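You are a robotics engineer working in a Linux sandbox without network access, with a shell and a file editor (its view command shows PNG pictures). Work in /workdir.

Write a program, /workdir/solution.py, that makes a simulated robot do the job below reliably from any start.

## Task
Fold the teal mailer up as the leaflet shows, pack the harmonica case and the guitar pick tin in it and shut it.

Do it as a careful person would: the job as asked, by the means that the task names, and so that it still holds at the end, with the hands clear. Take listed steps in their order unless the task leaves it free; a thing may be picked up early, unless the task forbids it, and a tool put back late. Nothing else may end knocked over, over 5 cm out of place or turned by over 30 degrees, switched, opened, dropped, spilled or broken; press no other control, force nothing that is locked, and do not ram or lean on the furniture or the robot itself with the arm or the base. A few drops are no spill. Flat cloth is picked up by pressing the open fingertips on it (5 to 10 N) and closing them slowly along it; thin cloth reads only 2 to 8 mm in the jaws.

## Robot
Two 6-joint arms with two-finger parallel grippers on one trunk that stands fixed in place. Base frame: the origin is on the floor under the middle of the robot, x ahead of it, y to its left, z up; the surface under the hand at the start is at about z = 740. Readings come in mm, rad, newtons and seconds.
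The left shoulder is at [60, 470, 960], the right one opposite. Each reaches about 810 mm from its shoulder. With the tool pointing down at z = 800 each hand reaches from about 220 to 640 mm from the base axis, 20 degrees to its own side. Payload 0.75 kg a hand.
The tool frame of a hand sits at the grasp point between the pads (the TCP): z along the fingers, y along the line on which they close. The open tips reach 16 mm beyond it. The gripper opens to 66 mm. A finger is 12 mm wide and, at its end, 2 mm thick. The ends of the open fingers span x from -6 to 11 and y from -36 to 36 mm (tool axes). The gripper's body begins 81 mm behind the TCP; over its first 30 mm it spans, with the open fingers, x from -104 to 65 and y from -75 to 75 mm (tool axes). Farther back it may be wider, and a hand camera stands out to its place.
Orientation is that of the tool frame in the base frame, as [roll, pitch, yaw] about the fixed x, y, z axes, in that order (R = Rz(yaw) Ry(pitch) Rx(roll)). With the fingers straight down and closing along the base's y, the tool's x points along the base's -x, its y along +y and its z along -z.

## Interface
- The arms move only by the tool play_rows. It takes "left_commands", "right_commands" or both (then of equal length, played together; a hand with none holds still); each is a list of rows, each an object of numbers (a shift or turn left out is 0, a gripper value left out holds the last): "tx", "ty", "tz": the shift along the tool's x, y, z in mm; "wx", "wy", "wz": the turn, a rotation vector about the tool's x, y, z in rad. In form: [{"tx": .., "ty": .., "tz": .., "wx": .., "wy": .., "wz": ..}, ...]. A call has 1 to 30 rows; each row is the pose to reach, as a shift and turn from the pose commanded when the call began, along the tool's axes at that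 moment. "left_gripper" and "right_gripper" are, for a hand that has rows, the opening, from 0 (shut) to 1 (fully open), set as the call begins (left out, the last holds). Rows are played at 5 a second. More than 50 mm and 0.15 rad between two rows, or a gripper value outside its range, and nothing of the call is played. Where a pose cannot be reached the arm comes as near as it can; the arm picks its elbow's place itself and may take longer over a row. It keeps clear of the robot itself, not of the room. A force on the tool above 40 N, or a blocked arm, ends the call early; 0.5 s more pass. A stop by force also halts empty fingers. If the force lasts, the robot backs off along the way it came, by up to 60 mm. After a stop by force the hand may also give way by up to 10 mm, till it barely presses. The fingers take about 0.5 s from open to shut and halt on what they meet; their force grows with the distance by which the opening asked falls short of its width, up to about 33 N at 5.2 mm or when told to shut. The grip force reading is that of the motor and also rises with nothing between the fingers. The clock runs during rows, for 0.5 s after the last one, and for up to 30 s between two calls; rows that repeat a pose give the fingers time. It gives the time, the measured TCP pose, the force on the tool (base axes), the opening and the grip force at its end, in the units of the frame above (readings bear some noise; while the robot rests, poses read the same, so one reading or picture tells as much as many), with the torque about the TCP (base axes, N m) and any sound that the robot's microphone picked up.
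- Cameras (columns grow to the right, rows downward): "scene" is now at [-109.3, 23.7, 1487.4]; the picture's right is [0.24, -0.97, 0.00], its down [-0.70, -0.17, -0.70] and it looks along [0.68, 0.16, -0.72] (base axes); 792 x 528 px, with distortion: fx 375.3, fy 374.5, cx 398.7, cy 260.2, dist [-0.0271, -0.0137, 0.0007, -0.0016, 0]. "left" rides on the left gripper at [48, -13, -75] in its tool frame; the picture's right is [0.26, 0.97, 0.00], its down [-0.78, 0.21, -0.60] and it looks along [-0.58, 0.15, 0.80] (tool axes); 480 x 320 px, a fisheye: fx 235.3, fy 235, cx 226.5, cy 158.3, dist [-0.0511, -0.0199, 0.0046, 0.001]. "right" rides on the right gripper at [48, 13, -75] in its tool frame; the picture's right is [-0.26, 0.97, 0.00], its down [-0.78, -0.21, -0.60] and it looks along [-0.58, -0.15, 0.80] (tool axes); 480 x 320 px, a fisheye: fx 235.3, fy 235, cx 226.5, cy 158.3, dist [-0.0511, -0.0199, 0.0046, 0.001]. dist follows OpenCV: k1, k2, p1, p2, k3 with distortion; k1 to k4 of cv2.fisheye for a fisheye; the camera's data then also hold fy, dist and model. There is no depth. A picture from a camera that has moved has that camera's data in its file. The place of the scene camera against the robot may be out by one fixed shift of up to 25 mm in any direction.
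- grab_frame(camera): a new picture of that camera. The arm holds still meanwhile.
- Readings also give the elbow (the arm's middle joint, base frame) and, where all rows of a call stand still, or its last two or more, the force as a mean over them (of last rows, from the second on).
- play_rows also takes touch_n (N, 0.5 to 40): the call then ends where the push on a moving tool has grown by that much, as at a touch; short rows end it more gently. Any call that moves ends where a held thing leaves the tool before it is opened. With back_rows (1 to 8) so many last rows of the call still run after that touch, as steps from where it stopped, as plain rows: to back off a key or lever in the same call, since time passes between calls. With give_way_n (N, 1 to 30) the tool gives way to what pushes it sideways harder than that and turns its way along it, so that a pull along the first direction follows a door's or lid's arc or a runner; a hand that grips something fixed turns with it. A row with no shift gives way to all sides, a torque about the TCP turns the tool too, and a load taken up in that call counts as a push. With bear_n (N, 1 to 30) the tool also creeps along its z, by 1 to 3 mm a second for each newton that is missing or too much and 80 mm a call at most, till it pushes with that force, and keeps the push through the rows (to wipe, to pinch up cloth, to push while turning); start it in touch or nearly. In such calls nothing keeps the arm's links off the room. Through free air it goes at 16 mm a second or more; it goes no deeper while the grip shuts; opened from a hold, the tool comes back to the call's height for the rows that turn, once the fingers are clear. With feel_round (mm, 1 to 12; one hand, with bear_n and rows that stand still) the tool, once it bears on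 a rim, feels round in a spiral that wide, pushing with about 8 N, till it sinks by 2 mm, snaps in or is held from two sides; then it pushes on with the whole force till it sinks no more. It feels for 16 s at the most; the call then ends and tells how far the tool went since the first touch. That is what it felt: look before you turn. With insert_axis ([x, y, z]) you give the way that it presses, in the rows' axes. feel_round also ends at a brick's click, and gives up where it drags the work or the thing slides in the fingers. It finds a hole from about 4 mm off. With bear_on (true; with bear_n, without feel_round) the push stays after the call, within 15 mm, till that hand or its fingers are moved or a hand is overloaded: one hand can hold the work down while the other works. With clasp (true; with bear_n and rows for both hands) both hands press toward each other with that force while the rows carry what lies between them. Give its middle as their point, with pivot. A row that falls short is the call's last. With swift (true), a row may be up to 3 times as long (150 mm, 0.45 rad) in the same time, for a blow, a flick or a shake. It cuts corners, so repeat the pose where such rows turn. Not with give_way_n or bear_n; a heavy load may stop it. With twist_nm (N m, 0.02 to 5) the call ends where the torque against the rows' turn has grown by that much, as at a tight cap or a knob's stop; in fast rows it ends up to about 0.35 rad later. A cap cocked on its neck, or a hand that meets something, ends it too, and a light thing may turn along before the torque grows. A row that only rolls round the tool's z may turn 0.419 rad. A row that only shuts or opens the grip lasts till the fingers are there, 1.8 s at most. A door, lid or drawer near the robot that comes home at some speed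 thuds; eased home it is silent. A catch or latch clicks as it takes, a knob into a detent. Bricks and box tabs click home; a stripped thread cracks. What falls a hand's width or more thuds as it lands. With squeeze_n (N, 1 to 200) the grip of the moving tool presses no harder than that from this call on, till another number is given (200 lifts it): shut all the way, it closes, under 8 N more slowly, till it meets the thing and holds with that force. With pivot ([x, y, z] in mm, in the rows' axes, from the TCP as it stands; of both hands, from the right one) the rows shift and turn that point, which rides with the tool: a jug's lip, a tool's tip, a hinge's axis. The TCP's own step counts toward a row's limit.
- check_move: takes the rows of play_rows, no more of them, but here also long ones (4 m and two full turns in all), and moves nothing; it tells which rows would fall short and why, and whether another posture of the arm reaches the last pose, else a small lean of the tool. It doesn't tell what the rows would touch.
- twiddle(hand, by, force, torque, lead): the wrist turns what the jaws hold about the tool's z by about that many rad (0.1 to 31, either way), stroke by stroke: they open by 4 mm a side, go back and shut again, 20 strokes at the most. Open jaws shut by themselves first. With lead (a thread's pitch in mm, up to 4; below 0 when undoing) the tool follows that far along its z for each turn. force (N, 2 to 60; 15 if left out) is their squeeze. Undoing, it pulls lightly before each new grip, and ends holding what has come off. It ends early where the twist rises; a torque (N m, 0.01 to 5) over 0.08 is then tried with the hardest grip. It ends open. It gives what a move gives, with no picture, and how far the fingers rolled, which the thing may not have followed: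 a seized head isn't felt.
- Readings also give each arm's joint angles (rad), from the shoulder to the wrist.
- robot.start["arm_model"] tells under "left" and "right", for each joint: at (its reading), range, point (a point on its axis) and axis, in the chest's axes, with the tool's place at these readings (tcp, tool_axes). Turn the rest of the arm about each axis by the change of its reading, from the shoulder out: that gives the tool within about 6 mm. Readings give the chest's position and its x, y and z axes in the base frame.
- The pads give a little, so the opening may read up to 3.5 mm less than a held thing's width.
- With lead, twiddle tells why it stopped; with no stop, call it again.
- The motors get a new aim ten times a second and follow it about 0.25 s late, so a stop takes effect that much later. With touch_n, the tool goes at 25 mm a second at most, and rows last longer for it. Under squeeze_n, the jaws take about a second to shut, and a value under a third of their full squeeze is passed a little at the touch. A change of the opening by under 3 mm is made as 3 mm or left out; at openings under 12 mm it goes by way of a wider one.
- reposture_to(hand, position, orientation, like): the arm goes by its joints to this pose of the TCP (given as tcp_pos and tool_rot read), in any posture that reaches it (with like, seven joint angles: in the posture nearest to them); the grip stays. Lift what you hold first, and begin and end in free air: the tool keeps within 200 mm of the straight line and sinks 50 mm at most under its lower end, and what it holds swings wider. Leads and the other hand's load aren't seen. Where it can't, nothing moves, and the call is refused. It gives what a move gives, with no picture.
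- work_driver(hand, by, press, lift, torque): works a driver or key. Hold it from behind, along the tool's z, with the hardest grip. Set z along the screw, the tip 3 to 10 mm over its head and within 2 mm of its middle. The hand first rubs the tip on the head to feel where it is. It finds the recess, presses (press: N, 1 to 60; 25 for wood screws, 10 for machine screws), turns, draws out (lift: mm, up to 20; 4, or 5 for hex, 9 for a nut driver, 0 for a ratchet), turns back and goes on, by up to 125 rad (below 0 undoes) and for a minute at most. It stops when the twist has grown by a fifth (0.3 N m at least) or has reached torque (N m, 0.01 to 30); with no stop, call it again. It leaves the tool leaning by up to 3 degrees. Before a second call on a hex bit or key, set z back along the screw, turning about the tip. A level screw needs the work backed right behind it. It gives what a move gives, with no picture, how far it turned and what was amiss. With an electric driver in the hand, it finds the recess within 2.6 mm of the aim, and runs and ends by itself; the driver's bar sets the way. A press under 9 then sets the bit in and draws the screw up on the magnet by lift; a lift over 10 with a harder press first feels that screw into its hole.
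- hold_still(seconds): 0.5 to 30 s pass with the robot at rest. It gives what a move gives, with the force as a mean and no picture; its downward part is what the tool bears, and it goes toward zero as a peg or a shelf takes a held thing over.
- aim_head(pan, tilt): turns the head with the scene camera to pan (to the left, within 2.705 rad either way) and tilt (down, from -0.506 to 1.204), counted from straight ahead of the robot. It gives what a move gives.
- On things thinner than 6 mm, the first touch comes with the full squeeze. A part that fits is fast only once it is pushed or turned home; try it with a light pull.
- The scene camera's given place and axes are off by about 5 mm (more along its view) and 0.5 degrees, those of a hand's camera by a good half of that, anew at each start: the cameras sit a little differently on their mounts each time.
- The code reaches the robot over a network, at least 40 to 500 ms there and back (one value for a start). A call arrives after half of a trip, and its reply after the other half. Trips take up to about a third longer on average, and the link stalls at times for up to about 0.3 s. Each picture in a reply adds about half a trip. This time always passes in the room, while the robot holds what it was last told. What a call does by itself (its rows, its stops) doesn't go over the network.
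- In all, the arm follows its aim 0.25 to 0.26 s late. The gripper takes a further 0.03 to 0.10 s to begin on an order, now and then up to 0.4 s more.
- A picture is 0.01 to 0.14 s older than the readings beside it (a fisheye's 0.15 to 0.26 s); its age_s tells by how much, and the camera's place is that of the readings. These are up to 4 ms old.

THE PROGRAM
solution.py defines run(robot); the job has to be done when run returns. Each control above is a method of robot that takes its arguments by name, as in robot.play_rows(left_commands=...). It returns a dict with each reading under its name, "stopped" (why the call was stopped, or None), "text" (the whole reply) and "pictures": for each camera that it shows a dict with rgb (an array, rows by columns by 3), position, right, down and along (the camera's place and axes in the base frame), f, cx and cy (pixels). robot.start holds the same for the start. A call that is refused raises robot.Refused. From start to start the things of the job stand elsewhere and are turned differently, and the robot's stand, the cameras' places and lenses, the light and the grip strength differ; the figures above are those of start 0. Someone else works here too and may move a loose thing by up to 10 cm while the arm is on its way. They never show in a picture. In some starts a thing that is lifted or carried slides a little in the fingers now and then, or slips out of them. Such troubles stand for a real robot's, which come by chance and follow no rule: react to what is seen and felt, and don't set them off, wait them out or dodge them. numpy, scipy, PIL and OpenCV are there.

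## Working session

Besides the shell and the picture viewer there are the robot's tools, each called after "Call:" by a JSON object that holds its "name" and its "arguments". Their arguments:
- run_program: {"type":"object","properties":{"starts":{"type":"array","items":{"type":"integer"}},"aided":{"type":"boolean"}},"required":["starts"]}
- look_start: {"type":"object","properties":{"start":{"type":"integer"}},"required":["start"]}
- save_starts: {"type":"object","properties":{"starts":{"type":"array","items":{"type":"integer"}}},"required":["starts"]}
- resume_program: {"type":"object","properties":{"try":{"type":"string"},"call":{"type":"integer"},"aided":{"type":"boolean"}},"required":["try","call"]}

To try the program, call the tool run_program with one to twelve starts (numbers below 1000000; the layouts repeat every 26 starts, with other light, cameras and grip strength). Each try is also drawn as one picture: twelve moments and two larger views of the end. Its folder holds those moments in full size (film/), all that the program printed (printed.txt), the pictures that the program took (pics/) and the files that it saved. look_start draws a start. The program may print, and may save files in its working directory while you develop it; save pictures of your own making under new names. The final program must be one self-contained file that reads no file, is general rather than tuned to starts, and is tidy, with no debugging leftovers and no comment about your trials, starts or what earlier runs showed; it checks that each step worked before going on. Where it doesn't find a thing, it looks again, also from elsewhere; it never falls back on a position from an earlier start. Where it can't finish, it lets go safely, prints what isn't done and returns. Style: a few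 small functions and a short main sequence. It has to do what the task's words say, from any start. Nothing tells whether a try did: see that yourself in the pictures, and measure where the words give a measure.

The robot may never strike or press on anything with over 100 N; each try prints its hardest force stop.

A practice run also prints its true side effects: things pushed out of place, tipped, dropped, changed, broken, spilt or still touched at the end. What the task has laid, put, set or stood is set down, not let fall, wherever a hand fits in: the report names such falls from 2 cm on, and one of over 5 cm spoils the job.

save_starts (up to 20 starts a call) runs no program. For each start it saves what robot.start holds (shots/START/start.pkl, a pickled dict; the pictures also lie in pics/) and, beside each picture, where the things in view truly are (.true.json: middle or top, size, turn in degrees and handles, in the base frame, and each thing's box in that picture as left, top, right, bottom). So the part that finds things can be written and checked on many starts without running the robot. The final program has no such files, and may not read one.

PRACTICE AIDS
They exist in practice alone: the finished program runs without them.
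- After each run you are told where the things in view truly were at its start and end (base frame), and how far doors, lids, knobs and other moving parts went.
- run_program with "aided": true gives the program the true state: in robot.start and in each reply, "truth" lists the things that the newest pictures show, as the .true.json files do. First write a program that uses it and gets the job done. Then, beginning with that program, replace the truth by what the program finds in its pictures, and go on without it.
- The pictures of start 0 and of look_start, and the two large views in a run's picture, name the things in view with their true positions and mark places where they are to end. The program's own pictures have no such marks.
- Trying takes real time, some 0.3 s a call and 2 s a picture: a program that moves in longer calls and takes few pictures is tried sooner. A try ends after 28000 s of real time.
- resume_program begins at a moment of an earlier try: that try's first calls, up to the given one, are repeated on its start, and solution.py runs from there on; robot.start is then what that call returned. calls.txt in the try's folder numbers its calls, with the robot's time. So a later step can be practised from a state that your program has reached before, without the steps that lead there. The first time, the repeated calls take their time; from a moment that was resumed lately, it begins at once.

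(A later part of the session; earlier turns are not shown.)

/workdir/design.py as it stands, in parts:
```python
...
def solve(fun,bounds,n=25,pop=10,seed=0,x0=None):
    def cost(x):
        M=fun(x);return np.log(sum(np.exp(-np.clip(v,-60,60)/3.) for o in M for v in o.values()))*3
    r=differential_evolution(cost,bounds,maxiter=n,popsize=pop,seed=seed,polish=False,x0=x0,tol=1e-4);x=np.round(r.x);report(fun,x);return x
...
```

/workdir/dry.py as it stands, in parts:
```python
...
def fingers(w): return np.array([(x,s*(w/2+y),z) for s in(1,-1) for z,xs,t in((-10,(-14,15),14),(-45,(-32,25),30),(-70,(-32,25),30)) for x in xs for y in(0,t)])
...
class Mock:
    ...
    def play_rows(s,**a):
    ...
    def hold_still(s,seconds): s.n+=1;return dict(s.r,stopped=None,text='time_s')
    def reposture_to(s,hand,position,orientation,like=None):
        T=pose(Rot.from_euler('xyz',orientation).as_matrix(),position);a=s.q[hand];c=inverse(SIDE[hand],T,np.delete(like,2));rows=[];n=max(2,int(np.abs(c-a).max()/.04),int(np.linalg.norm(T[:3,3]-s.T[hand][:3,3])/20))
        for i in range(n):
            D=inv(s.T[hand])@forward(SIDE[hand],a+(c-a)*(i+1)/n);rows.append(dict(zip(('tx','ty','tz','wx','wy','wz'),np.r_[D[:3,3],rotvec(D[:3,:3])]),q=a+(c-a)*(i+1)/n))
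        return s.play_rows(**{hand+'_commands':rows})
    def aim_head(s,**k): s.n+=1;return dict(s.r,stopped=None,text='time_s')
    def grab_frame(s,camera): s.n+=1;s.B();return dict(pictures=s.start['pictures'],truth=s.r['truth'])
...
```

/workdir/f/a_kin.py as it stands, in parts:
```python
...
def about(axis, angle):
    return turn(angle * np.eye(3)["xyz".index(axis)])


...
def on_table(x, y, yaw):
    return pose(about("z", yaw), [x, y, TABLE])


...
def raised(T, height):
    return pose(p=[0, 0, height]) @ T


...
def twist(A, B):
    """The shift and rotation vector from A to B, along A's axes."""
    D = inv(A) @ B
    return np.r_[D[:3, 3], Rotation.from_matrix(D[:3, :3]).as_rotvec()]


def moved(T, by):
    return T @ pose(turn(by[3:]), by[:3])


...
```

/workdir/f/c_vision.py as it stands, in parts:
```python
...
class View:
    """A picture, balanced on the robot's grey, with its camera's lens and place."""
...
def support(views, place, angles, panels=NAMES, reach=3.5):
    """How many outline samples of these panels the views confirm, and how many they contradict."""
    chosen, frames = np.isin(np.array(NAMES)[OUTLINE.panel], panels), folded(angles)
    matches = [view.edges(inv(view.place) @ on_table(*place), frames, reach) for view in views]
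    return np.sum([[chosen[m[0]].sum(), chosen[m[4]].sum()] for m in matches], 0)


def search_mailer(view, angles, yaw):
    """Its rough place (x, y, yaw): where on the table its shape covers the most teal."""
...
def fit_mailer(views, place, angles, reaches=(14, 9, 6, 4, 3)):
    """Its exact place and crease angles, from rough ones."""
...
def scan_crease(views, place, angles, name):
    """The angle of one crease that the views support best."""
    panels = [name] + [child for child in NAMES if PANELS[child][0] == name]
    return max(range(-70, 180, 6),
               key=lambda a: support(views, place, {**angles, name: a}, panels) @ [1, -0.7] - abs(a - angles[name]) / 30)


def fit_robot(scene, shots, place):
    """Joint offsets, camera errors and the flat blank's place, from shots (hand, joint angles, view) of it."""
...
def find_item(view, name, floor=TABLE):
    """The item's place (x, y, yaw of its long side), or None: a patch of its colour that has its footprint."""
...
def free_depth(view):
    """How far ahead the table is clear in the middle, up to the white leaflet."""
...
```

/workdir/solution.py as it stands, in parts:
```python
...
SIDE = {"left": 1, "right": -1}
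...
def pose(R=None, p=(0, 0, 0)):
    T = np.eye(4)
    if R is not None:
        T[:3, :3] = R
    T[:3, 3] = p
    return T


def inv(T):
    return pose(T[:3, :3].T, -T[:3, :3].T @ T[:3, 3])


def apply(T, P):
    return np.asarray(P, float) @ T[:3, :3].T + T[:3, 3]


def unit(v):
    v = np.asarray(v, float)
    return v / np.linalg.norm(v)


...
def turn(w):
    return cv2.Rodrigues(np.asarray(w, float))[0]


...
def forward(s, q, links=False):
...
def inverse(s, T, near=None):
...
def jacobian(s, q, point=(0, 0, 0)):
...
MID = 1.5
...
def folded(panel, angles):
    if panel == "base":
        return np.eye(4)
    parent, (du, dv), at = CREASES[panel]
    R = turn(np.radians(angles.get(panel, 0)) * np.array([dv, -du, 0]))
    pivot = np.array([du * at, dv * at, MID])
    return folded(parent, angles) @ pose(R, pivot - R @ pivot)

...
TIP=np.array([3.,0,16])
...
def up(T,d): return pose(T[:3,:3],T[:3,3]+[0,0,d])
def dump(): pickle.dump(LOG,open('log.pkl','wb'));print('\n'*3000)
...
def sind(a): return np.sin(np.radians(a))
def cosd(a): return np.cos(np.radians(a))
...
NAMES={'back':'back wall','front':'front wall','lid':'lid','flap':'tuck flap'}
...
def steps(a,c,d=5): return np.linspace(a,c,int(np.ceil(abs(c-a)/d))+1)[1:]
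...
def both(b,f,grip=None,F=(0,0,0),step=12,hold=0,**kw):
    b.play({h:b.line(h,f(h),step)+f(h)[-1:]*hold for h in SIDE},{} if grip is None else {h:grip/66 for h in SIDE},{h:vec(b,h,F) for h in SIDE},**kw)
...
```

View /workdir/v/a.png

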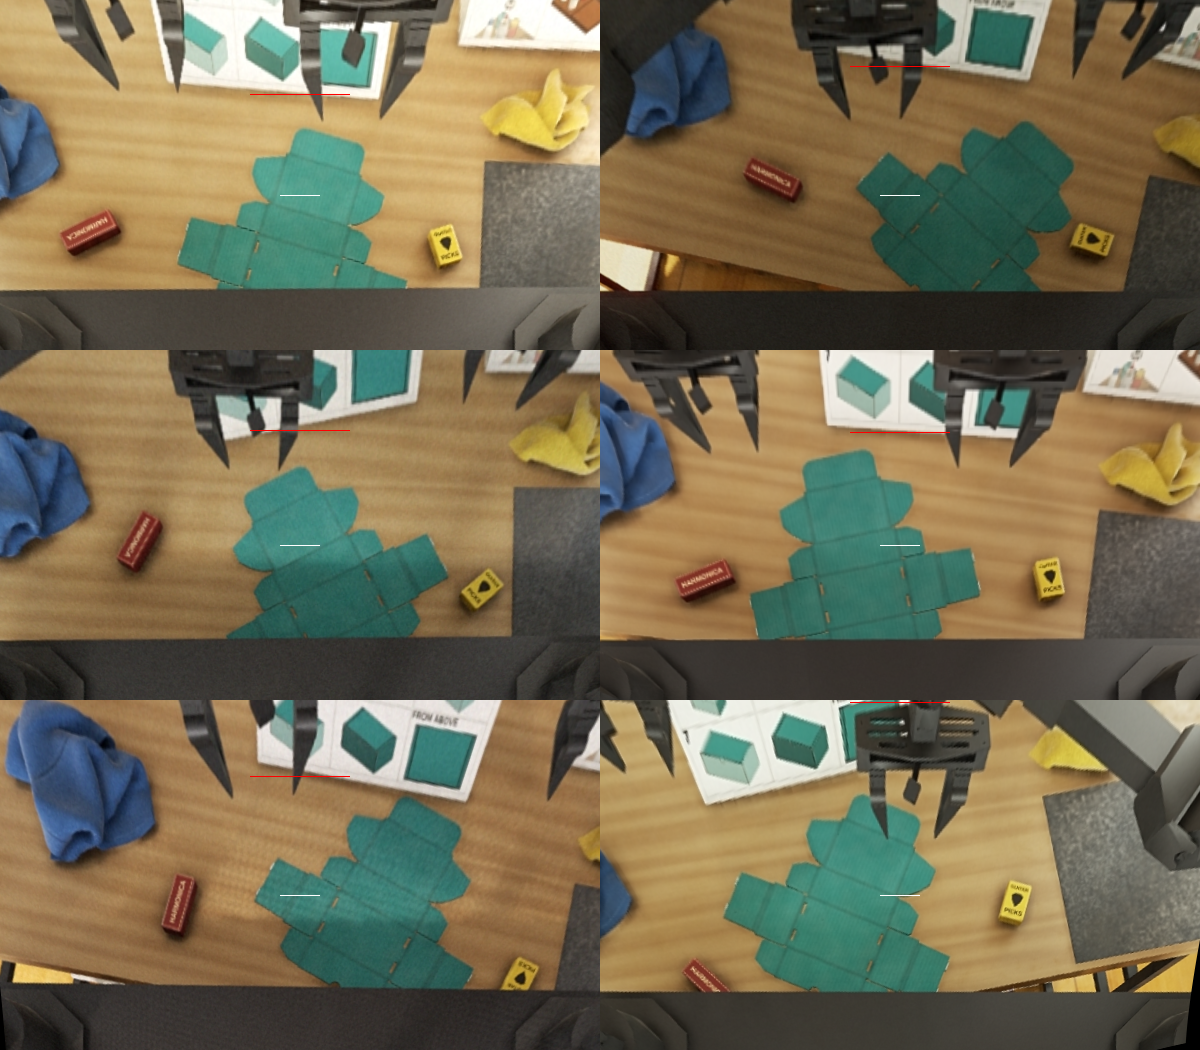

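```bash
cd /workdir && cat > f/d_arms.py <<'E'
# ---------------------------------------------------------------- moving

JOINT_STIFFNESS = np.array([55, 290, 230, 60, 110, 20]) * 1e3  # N mm per rad


class Mishap(Exception):
    """A step didn't go as planned."""


def lean(ahead=0, outward=0, spin=0):
    """A tool pointing down, spun, and with its body leaning ahead and to its own side (degrees)."""
    return turn(np.radians([-outward, ahead, 0])) @ about("z", np.radians(spin)) @ np.diag([-1.0, 1, -1])


def spot(point, R, across=0):
    """The tool pose with the fingertip that is `across` mm outward of the jaws' middle at this point."""
    return pose(R, point - R @ (TIP + [0, across, 0]))


HOME = spot([330, 225, 140], lean(-10, 45, -10))
ROOM = on_table(0, 0, 0)


class Arm:
    """Where one arm truly is, and the commands that bring its soft, sticky joints to an aim."""

    def __init__(self, name, reply):
        self.name, self.s = name, SIDE[name]
        self.mirror = np.diag([1, self.s, 1, 1])
        self.offsets, self.way, self.trim = np.zeros(6), np.zeros(6), np.zeros((2, 6))
        self.read(reply)
        self.reset()

    def read(self, reply):
        self.measured = pose(Rotation.from_euler("xyz", reply[self.name + "_tool_rot"]).as_matrix(),
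                             reply[self.name + "_tcp_pos"])
        rounded = np.delete(reply[self.name + "_joint angles"], 2)
        exact = inverse(self.s, self.measured, rounded)
        self.joints = self.offsets + (rounded if exact is None or np.abs(exact - rounded).max() > 0.02 else exact)
        self.tool, self.width = forward(self.s, self.joints)[0], reply[self.name + "_width"]

    def relax(self):
        self.aim, self.planned = self.tool, self.joints

    def reset(self):
        self.relax()
        self.command, self.push = self.measured, np.zeros(3)

    def posture(self, T, near):
        q = inverse(self.s, T, near)
        if q is None:
            raise Mishap(f"the {self.name} hand can't reach {T[:3, 3].round()}")
        return q

    def command_for(self, T, push):
        """The next command on the way through T, ahead of it by the joints' sag, friction and the push (N)."""
        q = self.posture(T, self.planned)
        _, shoulder, elbow, wrist = forward(self.s, q)
        out = about("z", -self.s * q[0])[:, 0]
        load = -jacobian(self.s, q, [-20, 0, -100])[2]
        load[1:3] += np.array([0.3 * (elbow - shoulder) + 0.8 * (wrist - shoulder), 0.8 * (wrist - elbow)]) @ out
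        sag = load * [0, 19.5, 12, 40, 40, 0] * 1e-6
        friction = np.array([3.2, 3.5 + 0.012 * load[1], 6.5, 4.4, 4.2, 4.4]) * 1e-3
        turning = np.abs(q - self.planned) > np.array([1, 1, 1.5, 3, 2, 4]) * 1e-3
        self.way = np.where(turning, np.sign(q - self.planned), self.way)
        self.aim, self.push, self.planned = T, push, np.where(turning, q, self.planned)
        lead = self.way * (friction - self.trim[1]) - sag - self.trim[0] + push @ jacobian(self.s, q, TIP) / JOINT_STIFFNESS
        return forward(self.s, q - self.offsets + lead)[0]

    def learn(self):
        """Trim the commands by what a move through free air has left over."""
        error = np.clip(self.joints - self.planned, -0.005, 0.005)
        self.trim += 0.2 * np.array([error, error * self.way])
        self.planned = self.joints


class Hand:
    """One hand, or both as mirror images. Poses and pushes are in the mailer's frame, with v to the hand's own side."""

    def __init__(self, job, *arms):
        self.job, self.arms, self.arm, self.name = job, arms, arms[0], arms[0].name

    def named(self, panel):
        return panel if panel in PANELS else f"{self.name} {panel}"

    def angle(self, panel):
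        return self.job.angles[self.named(panel)]

    def panel(self, panel, changes=()):
        """A panel's frame, as last seen but for these changed crease angles."""
        angles = {**self.job.angles, **{self.named(name): changes[name] for name in changes}}
        return self.arm.mirror @ folded(angles)[self.named(panel)] @ self.arm.mirror

    def to_base(self, arm, T, frame=None):
        return (self.job.frame if frame is None else frame) @ arm.mirror @ T @ arm.mirror

    def tip(self, across=0):
        return apply(self.arm.mirror @ inv(self.job.frame) @ self.arm.tool @ self.arm.mirror, TIP + [0, across, 0])

    def pushes(self, push):
        return {arm: push @ (self.job.frame @ arm.mirror)[:3, :3].T for arm in self.arms}

    def swing(self, goal, frame=None):
        """Go there by the joints, through free air."""
        for arm in self.arms:
            self.job.swing(arm, self.to_base(arm, goal, frame))

    def home(self):
        self.swing(HOME, ROOM)

    def go(self, *goals, push=(0, 0, 0), **options):
        """Go through the goals on straight lines, while the push changes evenly to this one."""
        self.job.go({arm: [self.to_base(arm, T) for T in goals] for arm in self.arms}, self.pushes(push), **options)

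    def follow(self, path, pushes):
        self.job.play({arm: [self.to_base(arm, T) for T in path] for arm in self.arms}, self.pushes(pushes))

    def stay(self, push=(0, 0, 0), **options):
        self.job.go({arm: [arm.aim] for arm in self.arms}, self.pushes(push), step=5, **options)

    def relax(self):
        """Take the place where the hand has come to rest as its aim."""
        for arm in self.arms:
            arm.relax()

    def insist(self, limit=8):
        """Push harder, up to the limit (N), while the fingertip lags behind its aim."""
        arm = self.arm
        for _ in range(3):
            lag = apply(arm.aim, TIP) - apply(arm.tool, TIP)
            if np.linalg.norm(lag) < 3:
                break
            J = jacobian(arm.s, arm.joints, TIP)
            push = arm.push + 0.8 * np.linalg.solve(J / JOINT_STIFFNESS @ J.T, lag)
            self.job.go({arm: [arm.aim]}, {arm: push * min(1, limit / np.linalg.norm(push))}, step=5, wait=1)

    def grip(self, width, squeeze=200):
        self.job.send({arm: [arm.command] for arm in self.arms}, width, squeeze_n=squeeze)

    def back_off(self, distance):
        self.job.go({arm: [arm.aim @ pose(p=[0, 0, -distance])] for arm in self.arms})


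class Job:
    """The robot, and what is known of the mailer."""

    def __init__(self, robot):
        self.robot = robot
        self.arms = {name: Arm(name, robot.start) for name in SIDE}
        self.hands = {name: Hand(self, arm) for name, arm in self.arms.items()}
        self.both = Hand(self, *self.arms.values())
        self.camera_errors = dict.fromkeys(["scene", *SIDE], np.zeros(6))
        self.place, self.angles = np.zeros(3), dict.fromkeys(NAMES[1:], 0.0)
        self.holder = self.held_at = None

    @property
    def frame(self):
        return on_table(*self.place)

    def take(self, reply):
        for arm in self.arms.values():
            arm.read(reply)
            if reply["stopped"]:
                arm.reset()
        if reply["stopped"]:
            raise Mishap(reply["stopped"])

    def send(self, commands, grip=None, **options):
        for arm, poses in commands.items():
            options[arm.name + "_commands"] = [dict(zip(("tx", "ty", "tz", "wx", "wy", "wz"), twist(arm.command, T).tolist()))
                                               for T in poses]
            if grip is not None:
                options[arm.name + "_gripper"] = grip / 66
        reply = self.robot.play_rows(**options)
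        for arm, poses in commands.items():
            arm.command = poses[-1]
        self.take(reply)

    def play(self, paths, pushes, grip=None):
        """Play each arm's path, a pose to a row, with a push for each row or one for all."""
        commands = {arm: list(map(arm.command_for, path, np.broadcast_to(pushes[arm], (len(path), 3))))
                    for arm, path in paths.items()}
        for first in range(0, max(map(len, paths.values())), 30):
            self.send({arm: poses[first:first + 30] for arm, poses in commands.items()}, grip)

    def go(self, goals, pushes=None, step=30, wait=0, grip=None):
        """Move the arms through their goals at `step` mm a row; long steps are for free air."""
        paths = {arm: [arm.aim] for arm in goals}
        for stage in zip(*goals.values()):
            legs = np.array([twist(path[-1], goal) for path, goal in zip(paths.values(), stage)])
            rows = 1 + int((np.linalg.norm(legs.reshape(-1, 2, 3), axis=2) / [step, 0.1]).max())
            for path, leg in zip(paths.values(), legs):
                path += [moved(path[-1], leg * (k + 1) / rows) for k in range(rows)]
        paths = {arm: path[1:] + path[-1:] * wait for arm, path in paths.items()}
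        self.play(paths, {arm: np.linspace(arm.push, pushes[arm] if pushes else 0, len(path) + 1)[1:]
                          for arm, path in paths.items()}, grip)
        if step >= 20:
            for arm in goals:
                arm.learn()

    def swing(self, arm, goal):
        """Reposture to the goal; where that is refused, to a pose above it, and go down from there."""
        if np.abs(goal - arm.aim).max() < 1e-6:
            return
        aim = arm.aim
        for lift in (0, 40, 90):
            q = arm.posture(raised(goal, lift), EASY_WRIST)
            arm.way, arm.planned = np.sign(q - arm.joints), q
            T = arm.command_for(raised(goal, lift), np.zeros(3))
            try:
                reply = self.robot.reposture_to(hand=arm.name, position=T[:3, 3].tolist(), like=np.insert(q, 2, 0).tolist(),
                                                orientation=Rotation.from_matrix(T[:3, :3]).as_euler("xyz").tolist())
            except self.robot.Refused:
                arm.aim, arm.planned = aim, arm.joints
                continue
            arm.command = T
            self.take(reply)
            arm.planned = arm.joints
            return self.go({arm: [goal]}) if lift else None
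        raise Mishap(f"the {arm.name} arm finds no way to {goal[:3, 3].round()}")

    def wait(self, seconds):
        self.take(self.robot.hold_still(seconds=seconds))

    def view(self, camera):
        view = View(self.robot.grab_frame(camera=camera)["pictures"][camera])
        if camera in SIDE:
            view.place = self.arms[camera].tool @ inv(self.arms[camera].measured) @ view.place
        view.place = moved(view.place, self.camera_errors[camera])
        return view

    def look(self, *doubtful):
        """See where the mailer is and how it is folded; the doubtful creases may be at any angle."""
        views = [self.view(camera) for camera in self.camera_errors if camera != self.holder]
        for lost in (False, True):
            place, angles = search_mailer(views[0], self.angles, self.place[2]) if lost else self.place, self.angles
            place, angles = fit_mailer(views, place, angles)
            if doubtful:
                for name in doubtful:
                    angles[name] = scan_crease(views, place, angles, name)
                place, angles = fit_mailer(views, place, angles, (6, 4, 3))
            confirmed, contradicted = support(views, place, angles)
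            if confirmed > 30 + 2 * contradicted:
                self.place, self.angles = place, angles
                return
        raise Mishap("the mailer isn't seen as expected")

    def hold(self, name, u, v, R):
        """Press the base down at (u, v) with this hand's shut fingers, and keep it so."""
        if (self.holder, self.held_at) == (name, (u, v)):
            return
        self.let_go()
        hand, before = self.hands[name], self.place
        hand.swing(spot([u, v, 100], R))
        hand.grip(0)
        hand.go(spot([u, v, 12], R))
        hand.go(spot([u, v, 2], R), step=5)
        hand.relax()
        hand.stay([0, 0, -18], wait=2)
        self.holder, self.held_at = name, (u, v)
        self.look()
        if (np.abs(self.place - before) > [15, 15, 0.12]).any():
            raise Mishap("the mailer has moved")

    def let_go(self):
        if self.holder:
            hand, self.holder = self.hands[self.holder], None
            hand.stay(wait=1)
            hand.back_off(100)
            hand.home()

    def withdraw(self):
        """Let go of everything and bring the hands home."""
        for name, hand in self.hands.items():
            if name != self.holder and np.abs(hand.arm.tool - hand.to_base(hand.arm, HOME, ROOM)).max() > 25:
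                hand.relax()
                hand.grip(min(66, hand.arm.width + 10))
                hand.back_off(90)
            if name != self.holder:
                hand.home()
        self.let_go()


E
cat > f/e_steps.py <<'E'
# ---------------------------------------------------------------- getting ready

WORK_X = 412  # where the mailer is folded: within reach, and clear of the robot's base plate
PLATE_X = 185
PARKING = np.array([335, 425])
SURVEY = [(340, 240, 90, 30, 30, -80), (340, 90, 130, -10, -20, -120), (420, 50, 110, -40, -10, 10),
          (350, 30, 190, 30, 70, 80), (380, 300, 160, -20, 50, 120)]


def survey(job):
    """Look at the flat blank from several sides, to learn its place and the errors of arms and cameras."""
    job.robot.aim_head(pan=0.0, tilt=0.95)
    job.both.home()
    before, shots = search_mailer(job.view("scene"), {}, 0), []
    for name, hand in job.hands.items():
        for T in [spot(s[:3], lean(*s[3:])) for s in SURVEY] + [HOME]:
            hand.swing(T, ROOM)
            shots.append((name, hand.arm.joints, job.view(name)))
    scene = job.view("scene")
    place = search_mailer(scene, {}, 0)
    if (np.abs(place - before) > [7, 7, 0.05]).any():
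        raise Mishap("the mailer has moved")
    place, offsets, errors = fit_robot(scene, shots, place)
    scene.place = moved(scene.place, errors["scene"])
    if support([scene], place, {}) @ [1, -3] < 80:
        raise Mishap("no flat mailer is seen")
    job.place, job.camera_errors = place, errors
    for name, arm in job.arms.items():
        arm.offsets = offsets[name]
    job.wait(0.5)
    job.both.relax()


def locate(hand, item):
    """The item's place, as the head sees it, or else a hand from above its side of the table."""
    job = hand.job
    place = find_item(job.view("scene"), item)
    for seeker in (hand, job.hands[OTHER[hand.name]]):
        for T in (spot([300, 380, 170], lean(20, 0, -20)), spot([370, 300, 170], lean(0, 0, -20))):
            if place is None:
                seeker.swing(T, ROOM)
                place = find_item(job.view(seeker.name), item)
                seeker.home()
    if place is None:
        raise Mishap(f"the {item} isn't seen")
    return place


def grasp_pose(arm, place, height):
    """The most upright grasp across the item that is in reach and keeps the hand's body off the base plate."""
    body = [(18, 75, -85), (18, -75, -85), (-27, 75, -85), (-27, -75, -85), (60, 0, -80), (-104, 0, -110)]
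    grasps = []
    for spin in (0, 180):
        for tilt in range(-40, 41, 10):
            T = on_table(*place) @ spot([0, 0, height], lean(tilt, 0, spin))
            q = inverse(arm.s, T, EASY_WRIST)
            if q is not None and inverse(arm.s, raised(T, 110), q) is not None:
                crowding = max(0, PLATE_X + 45 - apply(T, body)[:, 0].min())
                grasps.append((abs(tilt) + 2 * crowding + 5 * abs(q[5] + 0.5), T))
    if not grasps:
        raise Mishap(f"the {arm.name} hand can't reach the item")
    return min(grasps, key=lambda grasp: grasp[0])[1]


def pick(hand, item):
    """Take hold of the item where it lies. Gives the tool's pose in the item's frame."""
    job, arm, (_, width, height) = hand.job, hand.arm, ITEMS[item][1]
    place = locate(hand, item)
    hand.grip(66)
    for _ in range(3):
        job.swing(arm, raised(grasp_pose(arm, place, height - 11), 70))
        guess, place = place, find_item(job.view(hand.name), item)
        if place is None:
            hand.home()
            place = locate(hand, item)
        if np.linalg.norm((place - guess)[:2]) < 15:
            break
    T = grasp_pose(arm, place, height - 11)
    if (np.abs(twist(arm.aim, raised(T, 70))) > [20] * 3 + [0.3] * 3).any():
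        job.swing(arm, raised(T, 70))
    job.go({arm: [raised(T, 22)]})
    job.go({arm: [T]}, step=10)
    hand.grip(0, squeeze=20)
    if abs(arm.width - width) > 5:
        raise Mishap(f"the {item} isn't in the fingers")
    held = inv(on_table(*place)) @ arm.tool
    return pose(p=[0, -apply(held, TIP)[1], 0]) @ held


def park(hand, item):
    """Carry the item, just above the table, to where the hands won't sweep."""
    job, arm = hand.job, hand.arm
    if np.linalg.norm(locate(hand, item)[:2] - PARKING * [1, arm.s]) < 40:
        return
    pick(hand, item)
    start = arm.aim
    end = pose(p=[*(PARKING * [1, arm.s] - apply(start, TIP)[:2]), 0]) @ start
    job.go({arm: [raised(start, 16), raised(end, 16)]}, step=15)
    job.go({arm: [raised(end, 2)]}, step=5)
    hand.grip(66)
    job.go({arm: [raised(end, 90)]})
    hand.home()
    if np.linalg.norm(locate(hand, item)[:2] - PARKING * [1, arm.s]) > 40:
        raise Mishap(f"the {item} isn't where it was put")


def slide(job, goal):
    """Slide the mailer to the goal (x, y, yaw) under two fingertips."""
    def over(arm, place, height=0):
        x, y, z = apply(on_table(*place), contacts[arm])
        R = lean(np.interp(x, [300, 400], [8, -14]), 12, -25)
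        return arm.mirror @ spot([x, arm.s * y, z + height], R) @ arm.mirror

    job.let_go()
    lying = [(0, 125)] + [(u, 108) for u, wall in ((-85, "front"), (85, "back")) if job.angles[wall] < 10]
    contacts = {arm: min(([u, arm.s * v, 3] for u, v in lying), key=lambda p: abs(apply(job.frame, p)[0] - 360) + 0.6 * abs(p[0]))
                for arm in job.arms.values()}
    for arm in contacts:
        job.swing(arm, over(arm, job.place, 60))
    job.go({arm: [over(arm, job.place, 9)] for arm in contacts}, grip=0)
    job.go({arm: [over(arm, job.place, -1)] for arm in contacts}, step=4)
    job.both.relax()
    contacts = {arm: apply(inv(job.frame) @ arm.tool, TIP) for arm in contacts}
    for _ in range(3):
        way = goal - job.place
        path = np.linspace(job.place, goal, 3 + int(np.linalg.norm(way * [1, 1, 200]) / 10))
        tips = {arm: np.array([apply(on_table(*place), point) for place in path]) for arm, point in contacts.items()}
        job.play({arm: [over(arm, place) for place in path] for arm in contacts},
                 {arm: 3.6 * unit(np.diff(tips[arm], axis=0, prepend=tips[arm][:1])) - [0, 0, 5] for arm in contacts})
        job.both.relax()
        now, then = (np.array(points) @ [1, 1j, 0] for points in ([apply(arm.tool, TIP) for arm in contacts], [*contacts.values()]))
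        yaw = np.angle((now[0] - now[1]) / (then[0] - then[1]))
        middle = now.mean() - np.exp(1j * yaw) * then.mean()
        job.place = np.array([middle.real, middle.imag, yaw])
        if (np.abs(job.place - goal) < [5, 8, 0.03]).all():
            break
    job.both.stay(wait=1)
    job.both.back_off(60)
    job.both.home()
    job.look()


def square(job, x=WORK_X):
    """Have the mailer lie straight, this far ahead."""
    for _ in range(4):
        if (np.abs(job.place - [x, 0, 0]) < [11, 25, 0.07]).all():
            return
        slide(job, np.array([x + 3, 0, 0]))
    raise Mishap("the mailer doesn't slide")


# ---------------------------------------------------------------- folding
# A crease that is held bent for some seconds keeps about this share of the bend, so walls are bent well past upright.

KEPT = 0.575


def spring(panel, angle, rest):
    """The moment (N mm) that holds a crease at this angle."""
    _, (du, _), _, outline = PANELS[panel]
    return 0.042 * np.ptp(outline, axis=0)[abs(du)] * max(0, angle - max(rest, 0.52 * angle - 2))


def bend(hand, panel, start, peak, point, tool, across=0, seconds=4):
    """Push a panel round its crease to the peak angle, hold it there and ease it back.

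    point(angle) is where the fingertip bears on the panel; tool(angle, panel's axes) is how the tool is turned.
    """
    _, (du, dv), crease, _ = PANELS[hand.named(panel)]

    def sweep(angles, rest):
        frames = [hand.panel(panel, {panel: a}) for a in angles]
        hand.follow([spot(apply(M, point(a)), tool(a, M[:3, :3]), across) for a, M in zip(angles, frames)],
                    [M[:3, 2] * spring(hand.named(panel), a, rest) / (np.dot(point(a), [du, abs(dv), 0]) - crease)
                     for a, M in zip(angles, frames)])

    sweep(steps(start, peak), hand.angle(panel))
    rest = hand.job.angles[hand.named(panel)] = max(hand.angle(panel), KEPT * peak)
    hand.job.wait(seconds)
    sweep(steps(peak, rest - 14), rest)


def flick(hand, panel, edge, creases, peak, force):
    """Lift a flat panel's free edge by friction: bear on it with a fingertip and follow its arc."""
    def frame(angle):
        return hand.panel(panel, {**dict.fromkeys(NAMES[1:], 0), **dict.fromkeys(creases, angle / len(creases))})

    def at(angle, out=0, z=0):
        return spot(apply(frame(angle), edge + [0, out, z]) + found, lean(0, 8), 33)

    found, angles = 0, [1, 3, 7, *steps(7, peak, 8)]
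    hand.swing(at(0, 4, 45))
    hand.go(at(0, 4, 10), grip=66)
    hand.go(at(0, 4, -0.7), step=4)
    hand.relax()
    found = (hand.tip(33) - edge) * [1, 0, 1]
    hand.go(at(0), push=[0, -force, -1], step=10, wait=2)
    hand.relax()
    found = hand.tip(33) - edge
    hand.follow([at(a) for a in angles], [-force * frame(a)[:3, 1] for a in angles])
    hand.go(at(peak, 15, 0.5), step=16)


def get_under(hand, panel, u, v, creases, peak, force):
    """Slip the outer fingertip under the flat panel whose edge is at (u, v)."""
    def at(out, z, tilt):
        return spot([u, v + out, z], lean(0, tilt), 33)

    for _ in range(3):
        flick(hand, panel, np.array([u, v, 0]), creases, peak, force)
        hand.go(at(8, 22, 35), at(6, 8, 48))
        hand.go(at(6, 2, 48), step=4)
        hand.go(at(-20, 2.5, 52), step=6)
        if (hand.tip(33)[1:] < [v - 8, 4.2]).all():
            return
        hand.go(at(6, 3, 48), at(8, 25, 40), step=15)
    raise Mishap(f"the finger doesn't get under the {hand.named(panel)}")


def raise_wall(hand, wall, peak):
    """Lift the front or back wall off the table, by way of its ear."""
    d, ear = PANELS[wall][1][0], wall + " ear"

    def point(angle):
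        return [d * np.interp(angle, [4, 30], [100, 108]), np.interp(angle, [4, 20], [90, 74]), 0]

    def tool(angle, R):
        swivel = -d * np.interp(angle, [10, 45], [0, 29 - 9 * d])
        return R @ about("z", np.radians(swivel)) @ lean(0, np.interp(angle, [4, 40], [58, 86]))

    get_under(hand, ear, 88 * d, 134, [ear], 36, 6)
    M = hand.panel(wall, {wall: 4})
    hand.go(spot(apply(M, point(4)), tool(4, M[:3, :3]), 33), push=[0, -1.5, 1], step=7)
    bend(hand, wall, 4, peak, point, tool, 33, seconds=3)
    hand.back_off(75)
    hand.home()
    hand.job.angles[hand.named(ear)] = 8
    hand.job.look(wall)


def expect(job, panel, low, high):
    if not low <= job.angles[panel] <= high:
        raise Mishap(f"the {panel} stands at {job.angles[panel]:.0f} degrees")


def fold_back(job):
    """Lift the back wall, then bend it over by the lid, which stays upright and so ends leaning back."""
    def pinch(back, lid, v=66):
        M = hand.panel("lid", {"back": back, "lid": lid})
        return M @ spot([174, v, MID], about("z", -0.24) @ lean(0, 90))

    def drive(backs, lids, back_rest, lid_rest):
        hand.follow(list(map(pinch, backs, lids)),
                    [hand.panel("back", {"back": a})[:3, 2] * (spring("back", a, back_rest) + spring("lid", -b, -lid_rest)) / 65
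                     for a, b in zip(backs, lids)])

    hand = job.hands["left"]
    if job.angles["back"] < 30:
        square(job, np.clip(free_depth(job.view("scene")) - 300, 322, WORK_X))
        crowded = job.place[0] < 365
        job.hold("right", -22, 20, lean(-3, 15, -45) if crowded else lean(-20, 15, 0))
        raise_wall(hand, "back", 82)
        expect(job, "back", 30, 95)
    square(job)
    job.hold("right", -25, 20, lean(-31, 22, 25))
    back, lid = job.angles["back"], job.angles["lid"]
    hand.swing(pinch(back, lid, 165))
    hand.go(pinch(back, lid), step=15, grip=66)
    hand.grip(0)
    if not 1 < hand.arm.width < 7:
        raise Mishap("the lid isn't in the fingers")
    backs = steps(back, 165)
    drive(backs, np.minimum(lid, 78 - backs), back, lid)
    job.angles.update({"back": 86, "lid": -47, "left back ear": -42, "right back ear": -42})
    job.wait(5)
    backs = steps(165, 93)
    drive(backs, np.interp(backs, [93, 165], [-48, -87]), 93, -48)
    hand.grip(40)
    hand.back_off(100)
    hand.home()
    job.look("left back ear", "right back ear")
    expect(job, "back", 76, 97)


def fold_front(job):
    """Lift the front wall, then bend it over with the shut fingers."""
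    def point(angle):
        return [-110, 41, np.interp(angle, [45, 80], [-6, 0])]

    def tool(angle, _=None):
        return lean(*(np.interp(angle, [40, 140], ends) for ends in ((-18, -43), (11, 25), (-17, -29))))

    hand = job.hands["left"]
    square(job)
    if job.angles["front"] < 30:
        job.hold("right", 0, 25, lean(-8, 14, 10))
        raise_wall(hand, "front", 92)
        expect(job, "front", 30, 95)
    job.hold("right", 33, 45, lean(-18, 2))
    start = job.angles["front"] - 12
    T = spot(apply(hand.panel("front", {"front": start}), point(start + 12)), tool(start + 12))
    hand.swing(T @ pose(p=[0, 0, -70]))
    hand.go(T, step=20, grip=0)
    bend(hand, "front", start, 153, point, tool, seconds=5)
    job.angles.update({"left front ear": -37, "right front ear": -37})
    hand.back_off(70)
    hand.home()
    job.look("left front ear", "right front ear")
    expect(job, "front", 78, 100)


def fold_ear(hand, wall):
    """Sweep an ear round with one finger and crimp it flat against its wall, which the other finger backs."""
    def at(out, inward, width, rise=5, roll=12 * (wall == "back")):
        R = about("y", np.radians(roll)) @ about("z", -0.47 * d) @ lean(0, 90, 90 - 90 * d)
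        return M @ spot([d * (75 + rise), 85 + out, MID + inward], R, -d * width / 2)

    def push(angle):
        return M[:3, :3] @ [0, -sind(angle), cosd(angle)] * spring(ear, angle, start) / 50

    job, ear, d = hand.job, hand.named(wall + " ear"), PANELS[wall][1][0]
    steady(hand)
    M, start = hand.panel(wall), job.angles[ear]
    behind = 48 * sind(min(start, 0)) - 20
    hand.swing(at(85, behind, 0, 25))
    hand.go(at(26, behind, 0, 4), step=20, grip=0)
    hand.go(at(28, behind / 2 - 10, 0, 2), at(33, -20, 0, 0), push=0.7 * push(0), step=10)
    hand.grip(50)
    angles = steps(8, 80, 9)
    hand.follow([at(38 * cosd(a), 38 * sind(a), 50, a / 16) for a in angles], [push(a) for a in angles])
    hand.insist()
    hand.go(at(-10, 39, 50), push=push(100), step=7)
    hand.grip(36)
    hand.go(at(-20, 34, 36), at(-30, 34, 36), push=push(135) * [0.3, 0.6, 0], step=7)
    hand.go(at(-30, 4.5, 6, roll=0), step=9, wait=18, grip=0)
    job.angles[ear] = 100
    hand.grip(22)
    hand.go(at(70, 12, 20, 25), step=20)
    hand.home()
    job.look(ear)
    expect(job, ear, 85, 120)


def steady(hand):
    """Have the other hand hold the mailer down in the middle."""
    square(hand.job)
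    hand.job.hold(OTHER[hand.name], -3, 15, lean(-10, 10, 6))


def raise_side(hand):
    """Lift a side's long flap off the table, so that it stays about half way up."""
    job = hand.job
    if hand.angle("outer") > 35:
        return
    steady(hand)
    get_under(hand, "inner", 0, 224, ["top", "inner"], 68, 5)
    angles = steps(2, 90, 4)
    frames = [hand.panel("inner", {"outer": a, "top": 12 + a / 10, "inner": 12}) for a in angles]
    path = [spot(apply(M, [0, np.interp(a, [2, 30], [195, 168]), 0]), lean(0, np.interp(a, [0, 15, 90], [52, 60, 70])), 33)
            for a, M in zip(angles, frames)]
    hand.follow(path, [M[:3, 2] * spring("left outer", a, 0) / 80 for a, M in zip(angles, frames)])
    job.angles.update({hand.named("outer"): 50, hand.named("top"): 14, hand.named("inner"): 6})
    job.wait(3)
    hand.follow(path[:-16:-1], np.zeros(3))
    hand.back_off(70)
    hand.home()
    job.look(hand.named("outer"))
    expect(job, hand.named("outer"), 35, 80)


def fold_sides(job):
    """With both hands, stand the outer walls up, turn the inner walls in over the ears and click their tabs home."""
    def at(v, z, tilt, width):
        return spot([-8, v, z], lean(-8, tilt), width / 2)

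    hands = job.both
    job.let_go()
    job.look()
    hands.grip(55)
    hands.swing(at(225, 60, 65, 55))
    hands.go(at(200, 42, 65, 55))
    hands.go(at(140, 42, 65, 55), at(98, 48, 60, 55), push=[0, -3, 0], step=12)
    hands.go(at(95, 48, 15, 55), push=[0, -2, -4], step=12)
    hands.go(at(95, 38, 15, 55), push=[0, -2, -4], step=6)
    hands.go(at(95, 38, 12, 32), push=[0, -2, -4], step=6, wait=1, grip=32)
    hands.go(at(93, 20, 8, 32), push=[0, -2, -3], step=6)
    hands.go(at(89, 20, 4, 10), push=[0, -1, -1], step=6, wait=5, grip=0)
    job.angles.update({f"{name} {panel}": 90 for name in SIDE for panel in ("outer", "top", "inner", "front ear", "back ear")})
    hands.stay(wait=3, grip=30)
    hands.back_off(90)
    hands.home()
    job.look("left inner", "right inner")


E
cat > f/g_main.py <<'E'
# ---------------------------------------------------------------- the job

def attempt(job, name, step, *arguments):
    """Do a step, up to three times; after a mishap, withdraw and look at the mailer anew."""
    for tries in range(3):
        try:
            if tries and step is not survey:
                job.look(*NAMES[1:])
            step(*arguments)
            return True
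        except (Mishap, job.robot.Refused) as mishap:
            print(f"{name}: {mishap}")
            job.withdraw()
    return False


def run(robot):
    job = Job(robot)
    left, right = job.hands.values()
    plan = [("find the mailer", survey, job),
            ("move the harmonica case aside", park, left, "harmonica case"),
            ("move the pick tin aside", park, right, "guitar pick tin"),
            ("fold the back wall", fold_back, job),
            ("fold the front wall", fold_front, job),
            *[(f"fold the {hand.name} {wall} ear", fold_ear, hand, wall) for hand in (left, right) for wall in ("back", "front")],
            ("raise the right side", raise_side, right),
            ("raise the left side", raise_side, left),
            ("fold the side walls", fold_sides, job)]
    while plan and attempt(job, *plan[0]):
        plan.pop(0)
    print("Not done: " + ", ".join(step[0] for step in plan) if plan else "The mailer is packed and shut.")
E
cat > f/z_dev.py <<'E'

# ======== development only
import pickle, traceback
np.set_printoptions(suppress=True,linewidth=220,precision=1)
TN={'back':'back wall','front':'front wall','lid':'lid','flap':'tuck flap'}
for _h in SIDE: TN.update({_h+' outer':_h+' outer wall',_h+' top':_h+' wall top',_h+' inner':_h+' inner wall',_h+' wing':_h+' lid wing',_h+' front ear':_h+' front ear',_h+' back ear':_h+' back ear'})
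LOG=[];DEV=dict(step='',job=None,truth=None,t=0)
class Stop(BaseException): pass
def snap(job): return dict(t=DEV['t'],step=DEV['step'],place=job.place.copy(),angles=dict(job.angles),arms={n:dict(tool=a.tool,aim=a.aim,push=a.push,width=a.width,joints=a.joints,offsets=a.offsets,measured=a.measured) for n,a in job.arms.items()})
class Proxy:
    def __init__(s,r): s.r=r
    def __getattr__(s,k):
        f=getattr(s.r,k)
        if k in('start','Refused'): return f
        def g(**a):
            try: r=f(**a)
            except s.r.Refused as e: LOG.append(dict(kind='note',text='REFUSED %s %s'%(k,e),t=DEV['t']));raise
            DEV['t']=r.get('time_s',DEV['t'])
            if k=='grab_frame':
                DEV['truth']=r.get('truth');DEV['n']=DEV.get('n',0)+1
                LOG.append(dict(snap(DEV['job']),kind='pic',cam=a['camera'],data=dict(r['pictures'][a['camera']],rgb=cv2.imencode('.png',r['pictures'][a['camera']]['rgb'])[1]),truth=r.get('truth'),err=DEV['job'].camera_errors[a['camera']]))
            return r
        return g
def wrap(o,name):
    def deco(f):
        old=getattr(o,name);setattr(o,name,lambda *a,**k:f(old,*a,**k))
    return deco
@wrap(Job,'take')
def _(old,job,reply):
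    try: old(job,reply)
    finally:
        st=[f for f in traceback.extract_stack() if f.filename==__file__ and f.name in globals() and f.name not in('run','attempt','_')]
        LOG.append(dict(snap(job),kind='move',where='%s:%d'%(st[-1].name,st[-1].lineno-globals()[st[-1].name].__code__.co_firstlineno) if st else '',reply={k:v for k,v in reply.items() if k not in('pictures','truth')}))
        if DEV['step'].startswith(TRACE): job.robot.grab_frame(camera='scene')
@wrap(Job,'look')
def _(old,job,*d):
    before=snap(job);ok=False
    try: old(job,*d);ok=True
    finally: LOG.append(dict(snap(job),kind='look',before=before,doubt=d,ok=ok,holder=job.holder))
@wrap(Job,'__init__')
def _(old,job,robot): old(job,robot);DEV['job']=job
_attempt=attempt;_run=run
def attempt(job,name,step,*a):
    DEV['step']=name
    def once(*a):
        try: step(*a)
        except Exception as e:
            LOG.append(dict(kind='note',text='MISHAP %s: %r'%(name,e),t=DEV['t']));DEV['bad']=DEV.get('bad',0)+1
            if DEV['bad']>MISHAPS: job.robot.grab_frame(camera='scene');raise Stop
            raise
    ok=_attempt(job,name,step if step is survey else once,*a)
    if name.startswith(LAST): EXTRA(job);raise Stop
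    return ok
def run(robot):
    try: _run(Proxy(robot))
    except Stop: pass
    except Exception: LOG.append(dict(kind='note',text=traceback.format_exc(),t=DEV['t']));print(traceback.format_exc()[-600:])
    finally: pickle.dump(LOG,open('log.pkl','wb'))
TRACE=('-',);LAST='-';MISHAPS=5;EXTRA=lambda job:0
__file__=run.__code__.co_filename
E
cat > build <<'E'
#!/bin/bash
# ./build [python settings]  -> dev build ; ./build final -> final build
cd /workdir
if [ "$1" == final ]; then cat f/[a-g]_*.py > solution.py; else (cat f/*.py; echo -e "$1") > solution.py; fi
python3 -m py_compile solution.py
E
chmod +x build
```

```text
(no output)
```

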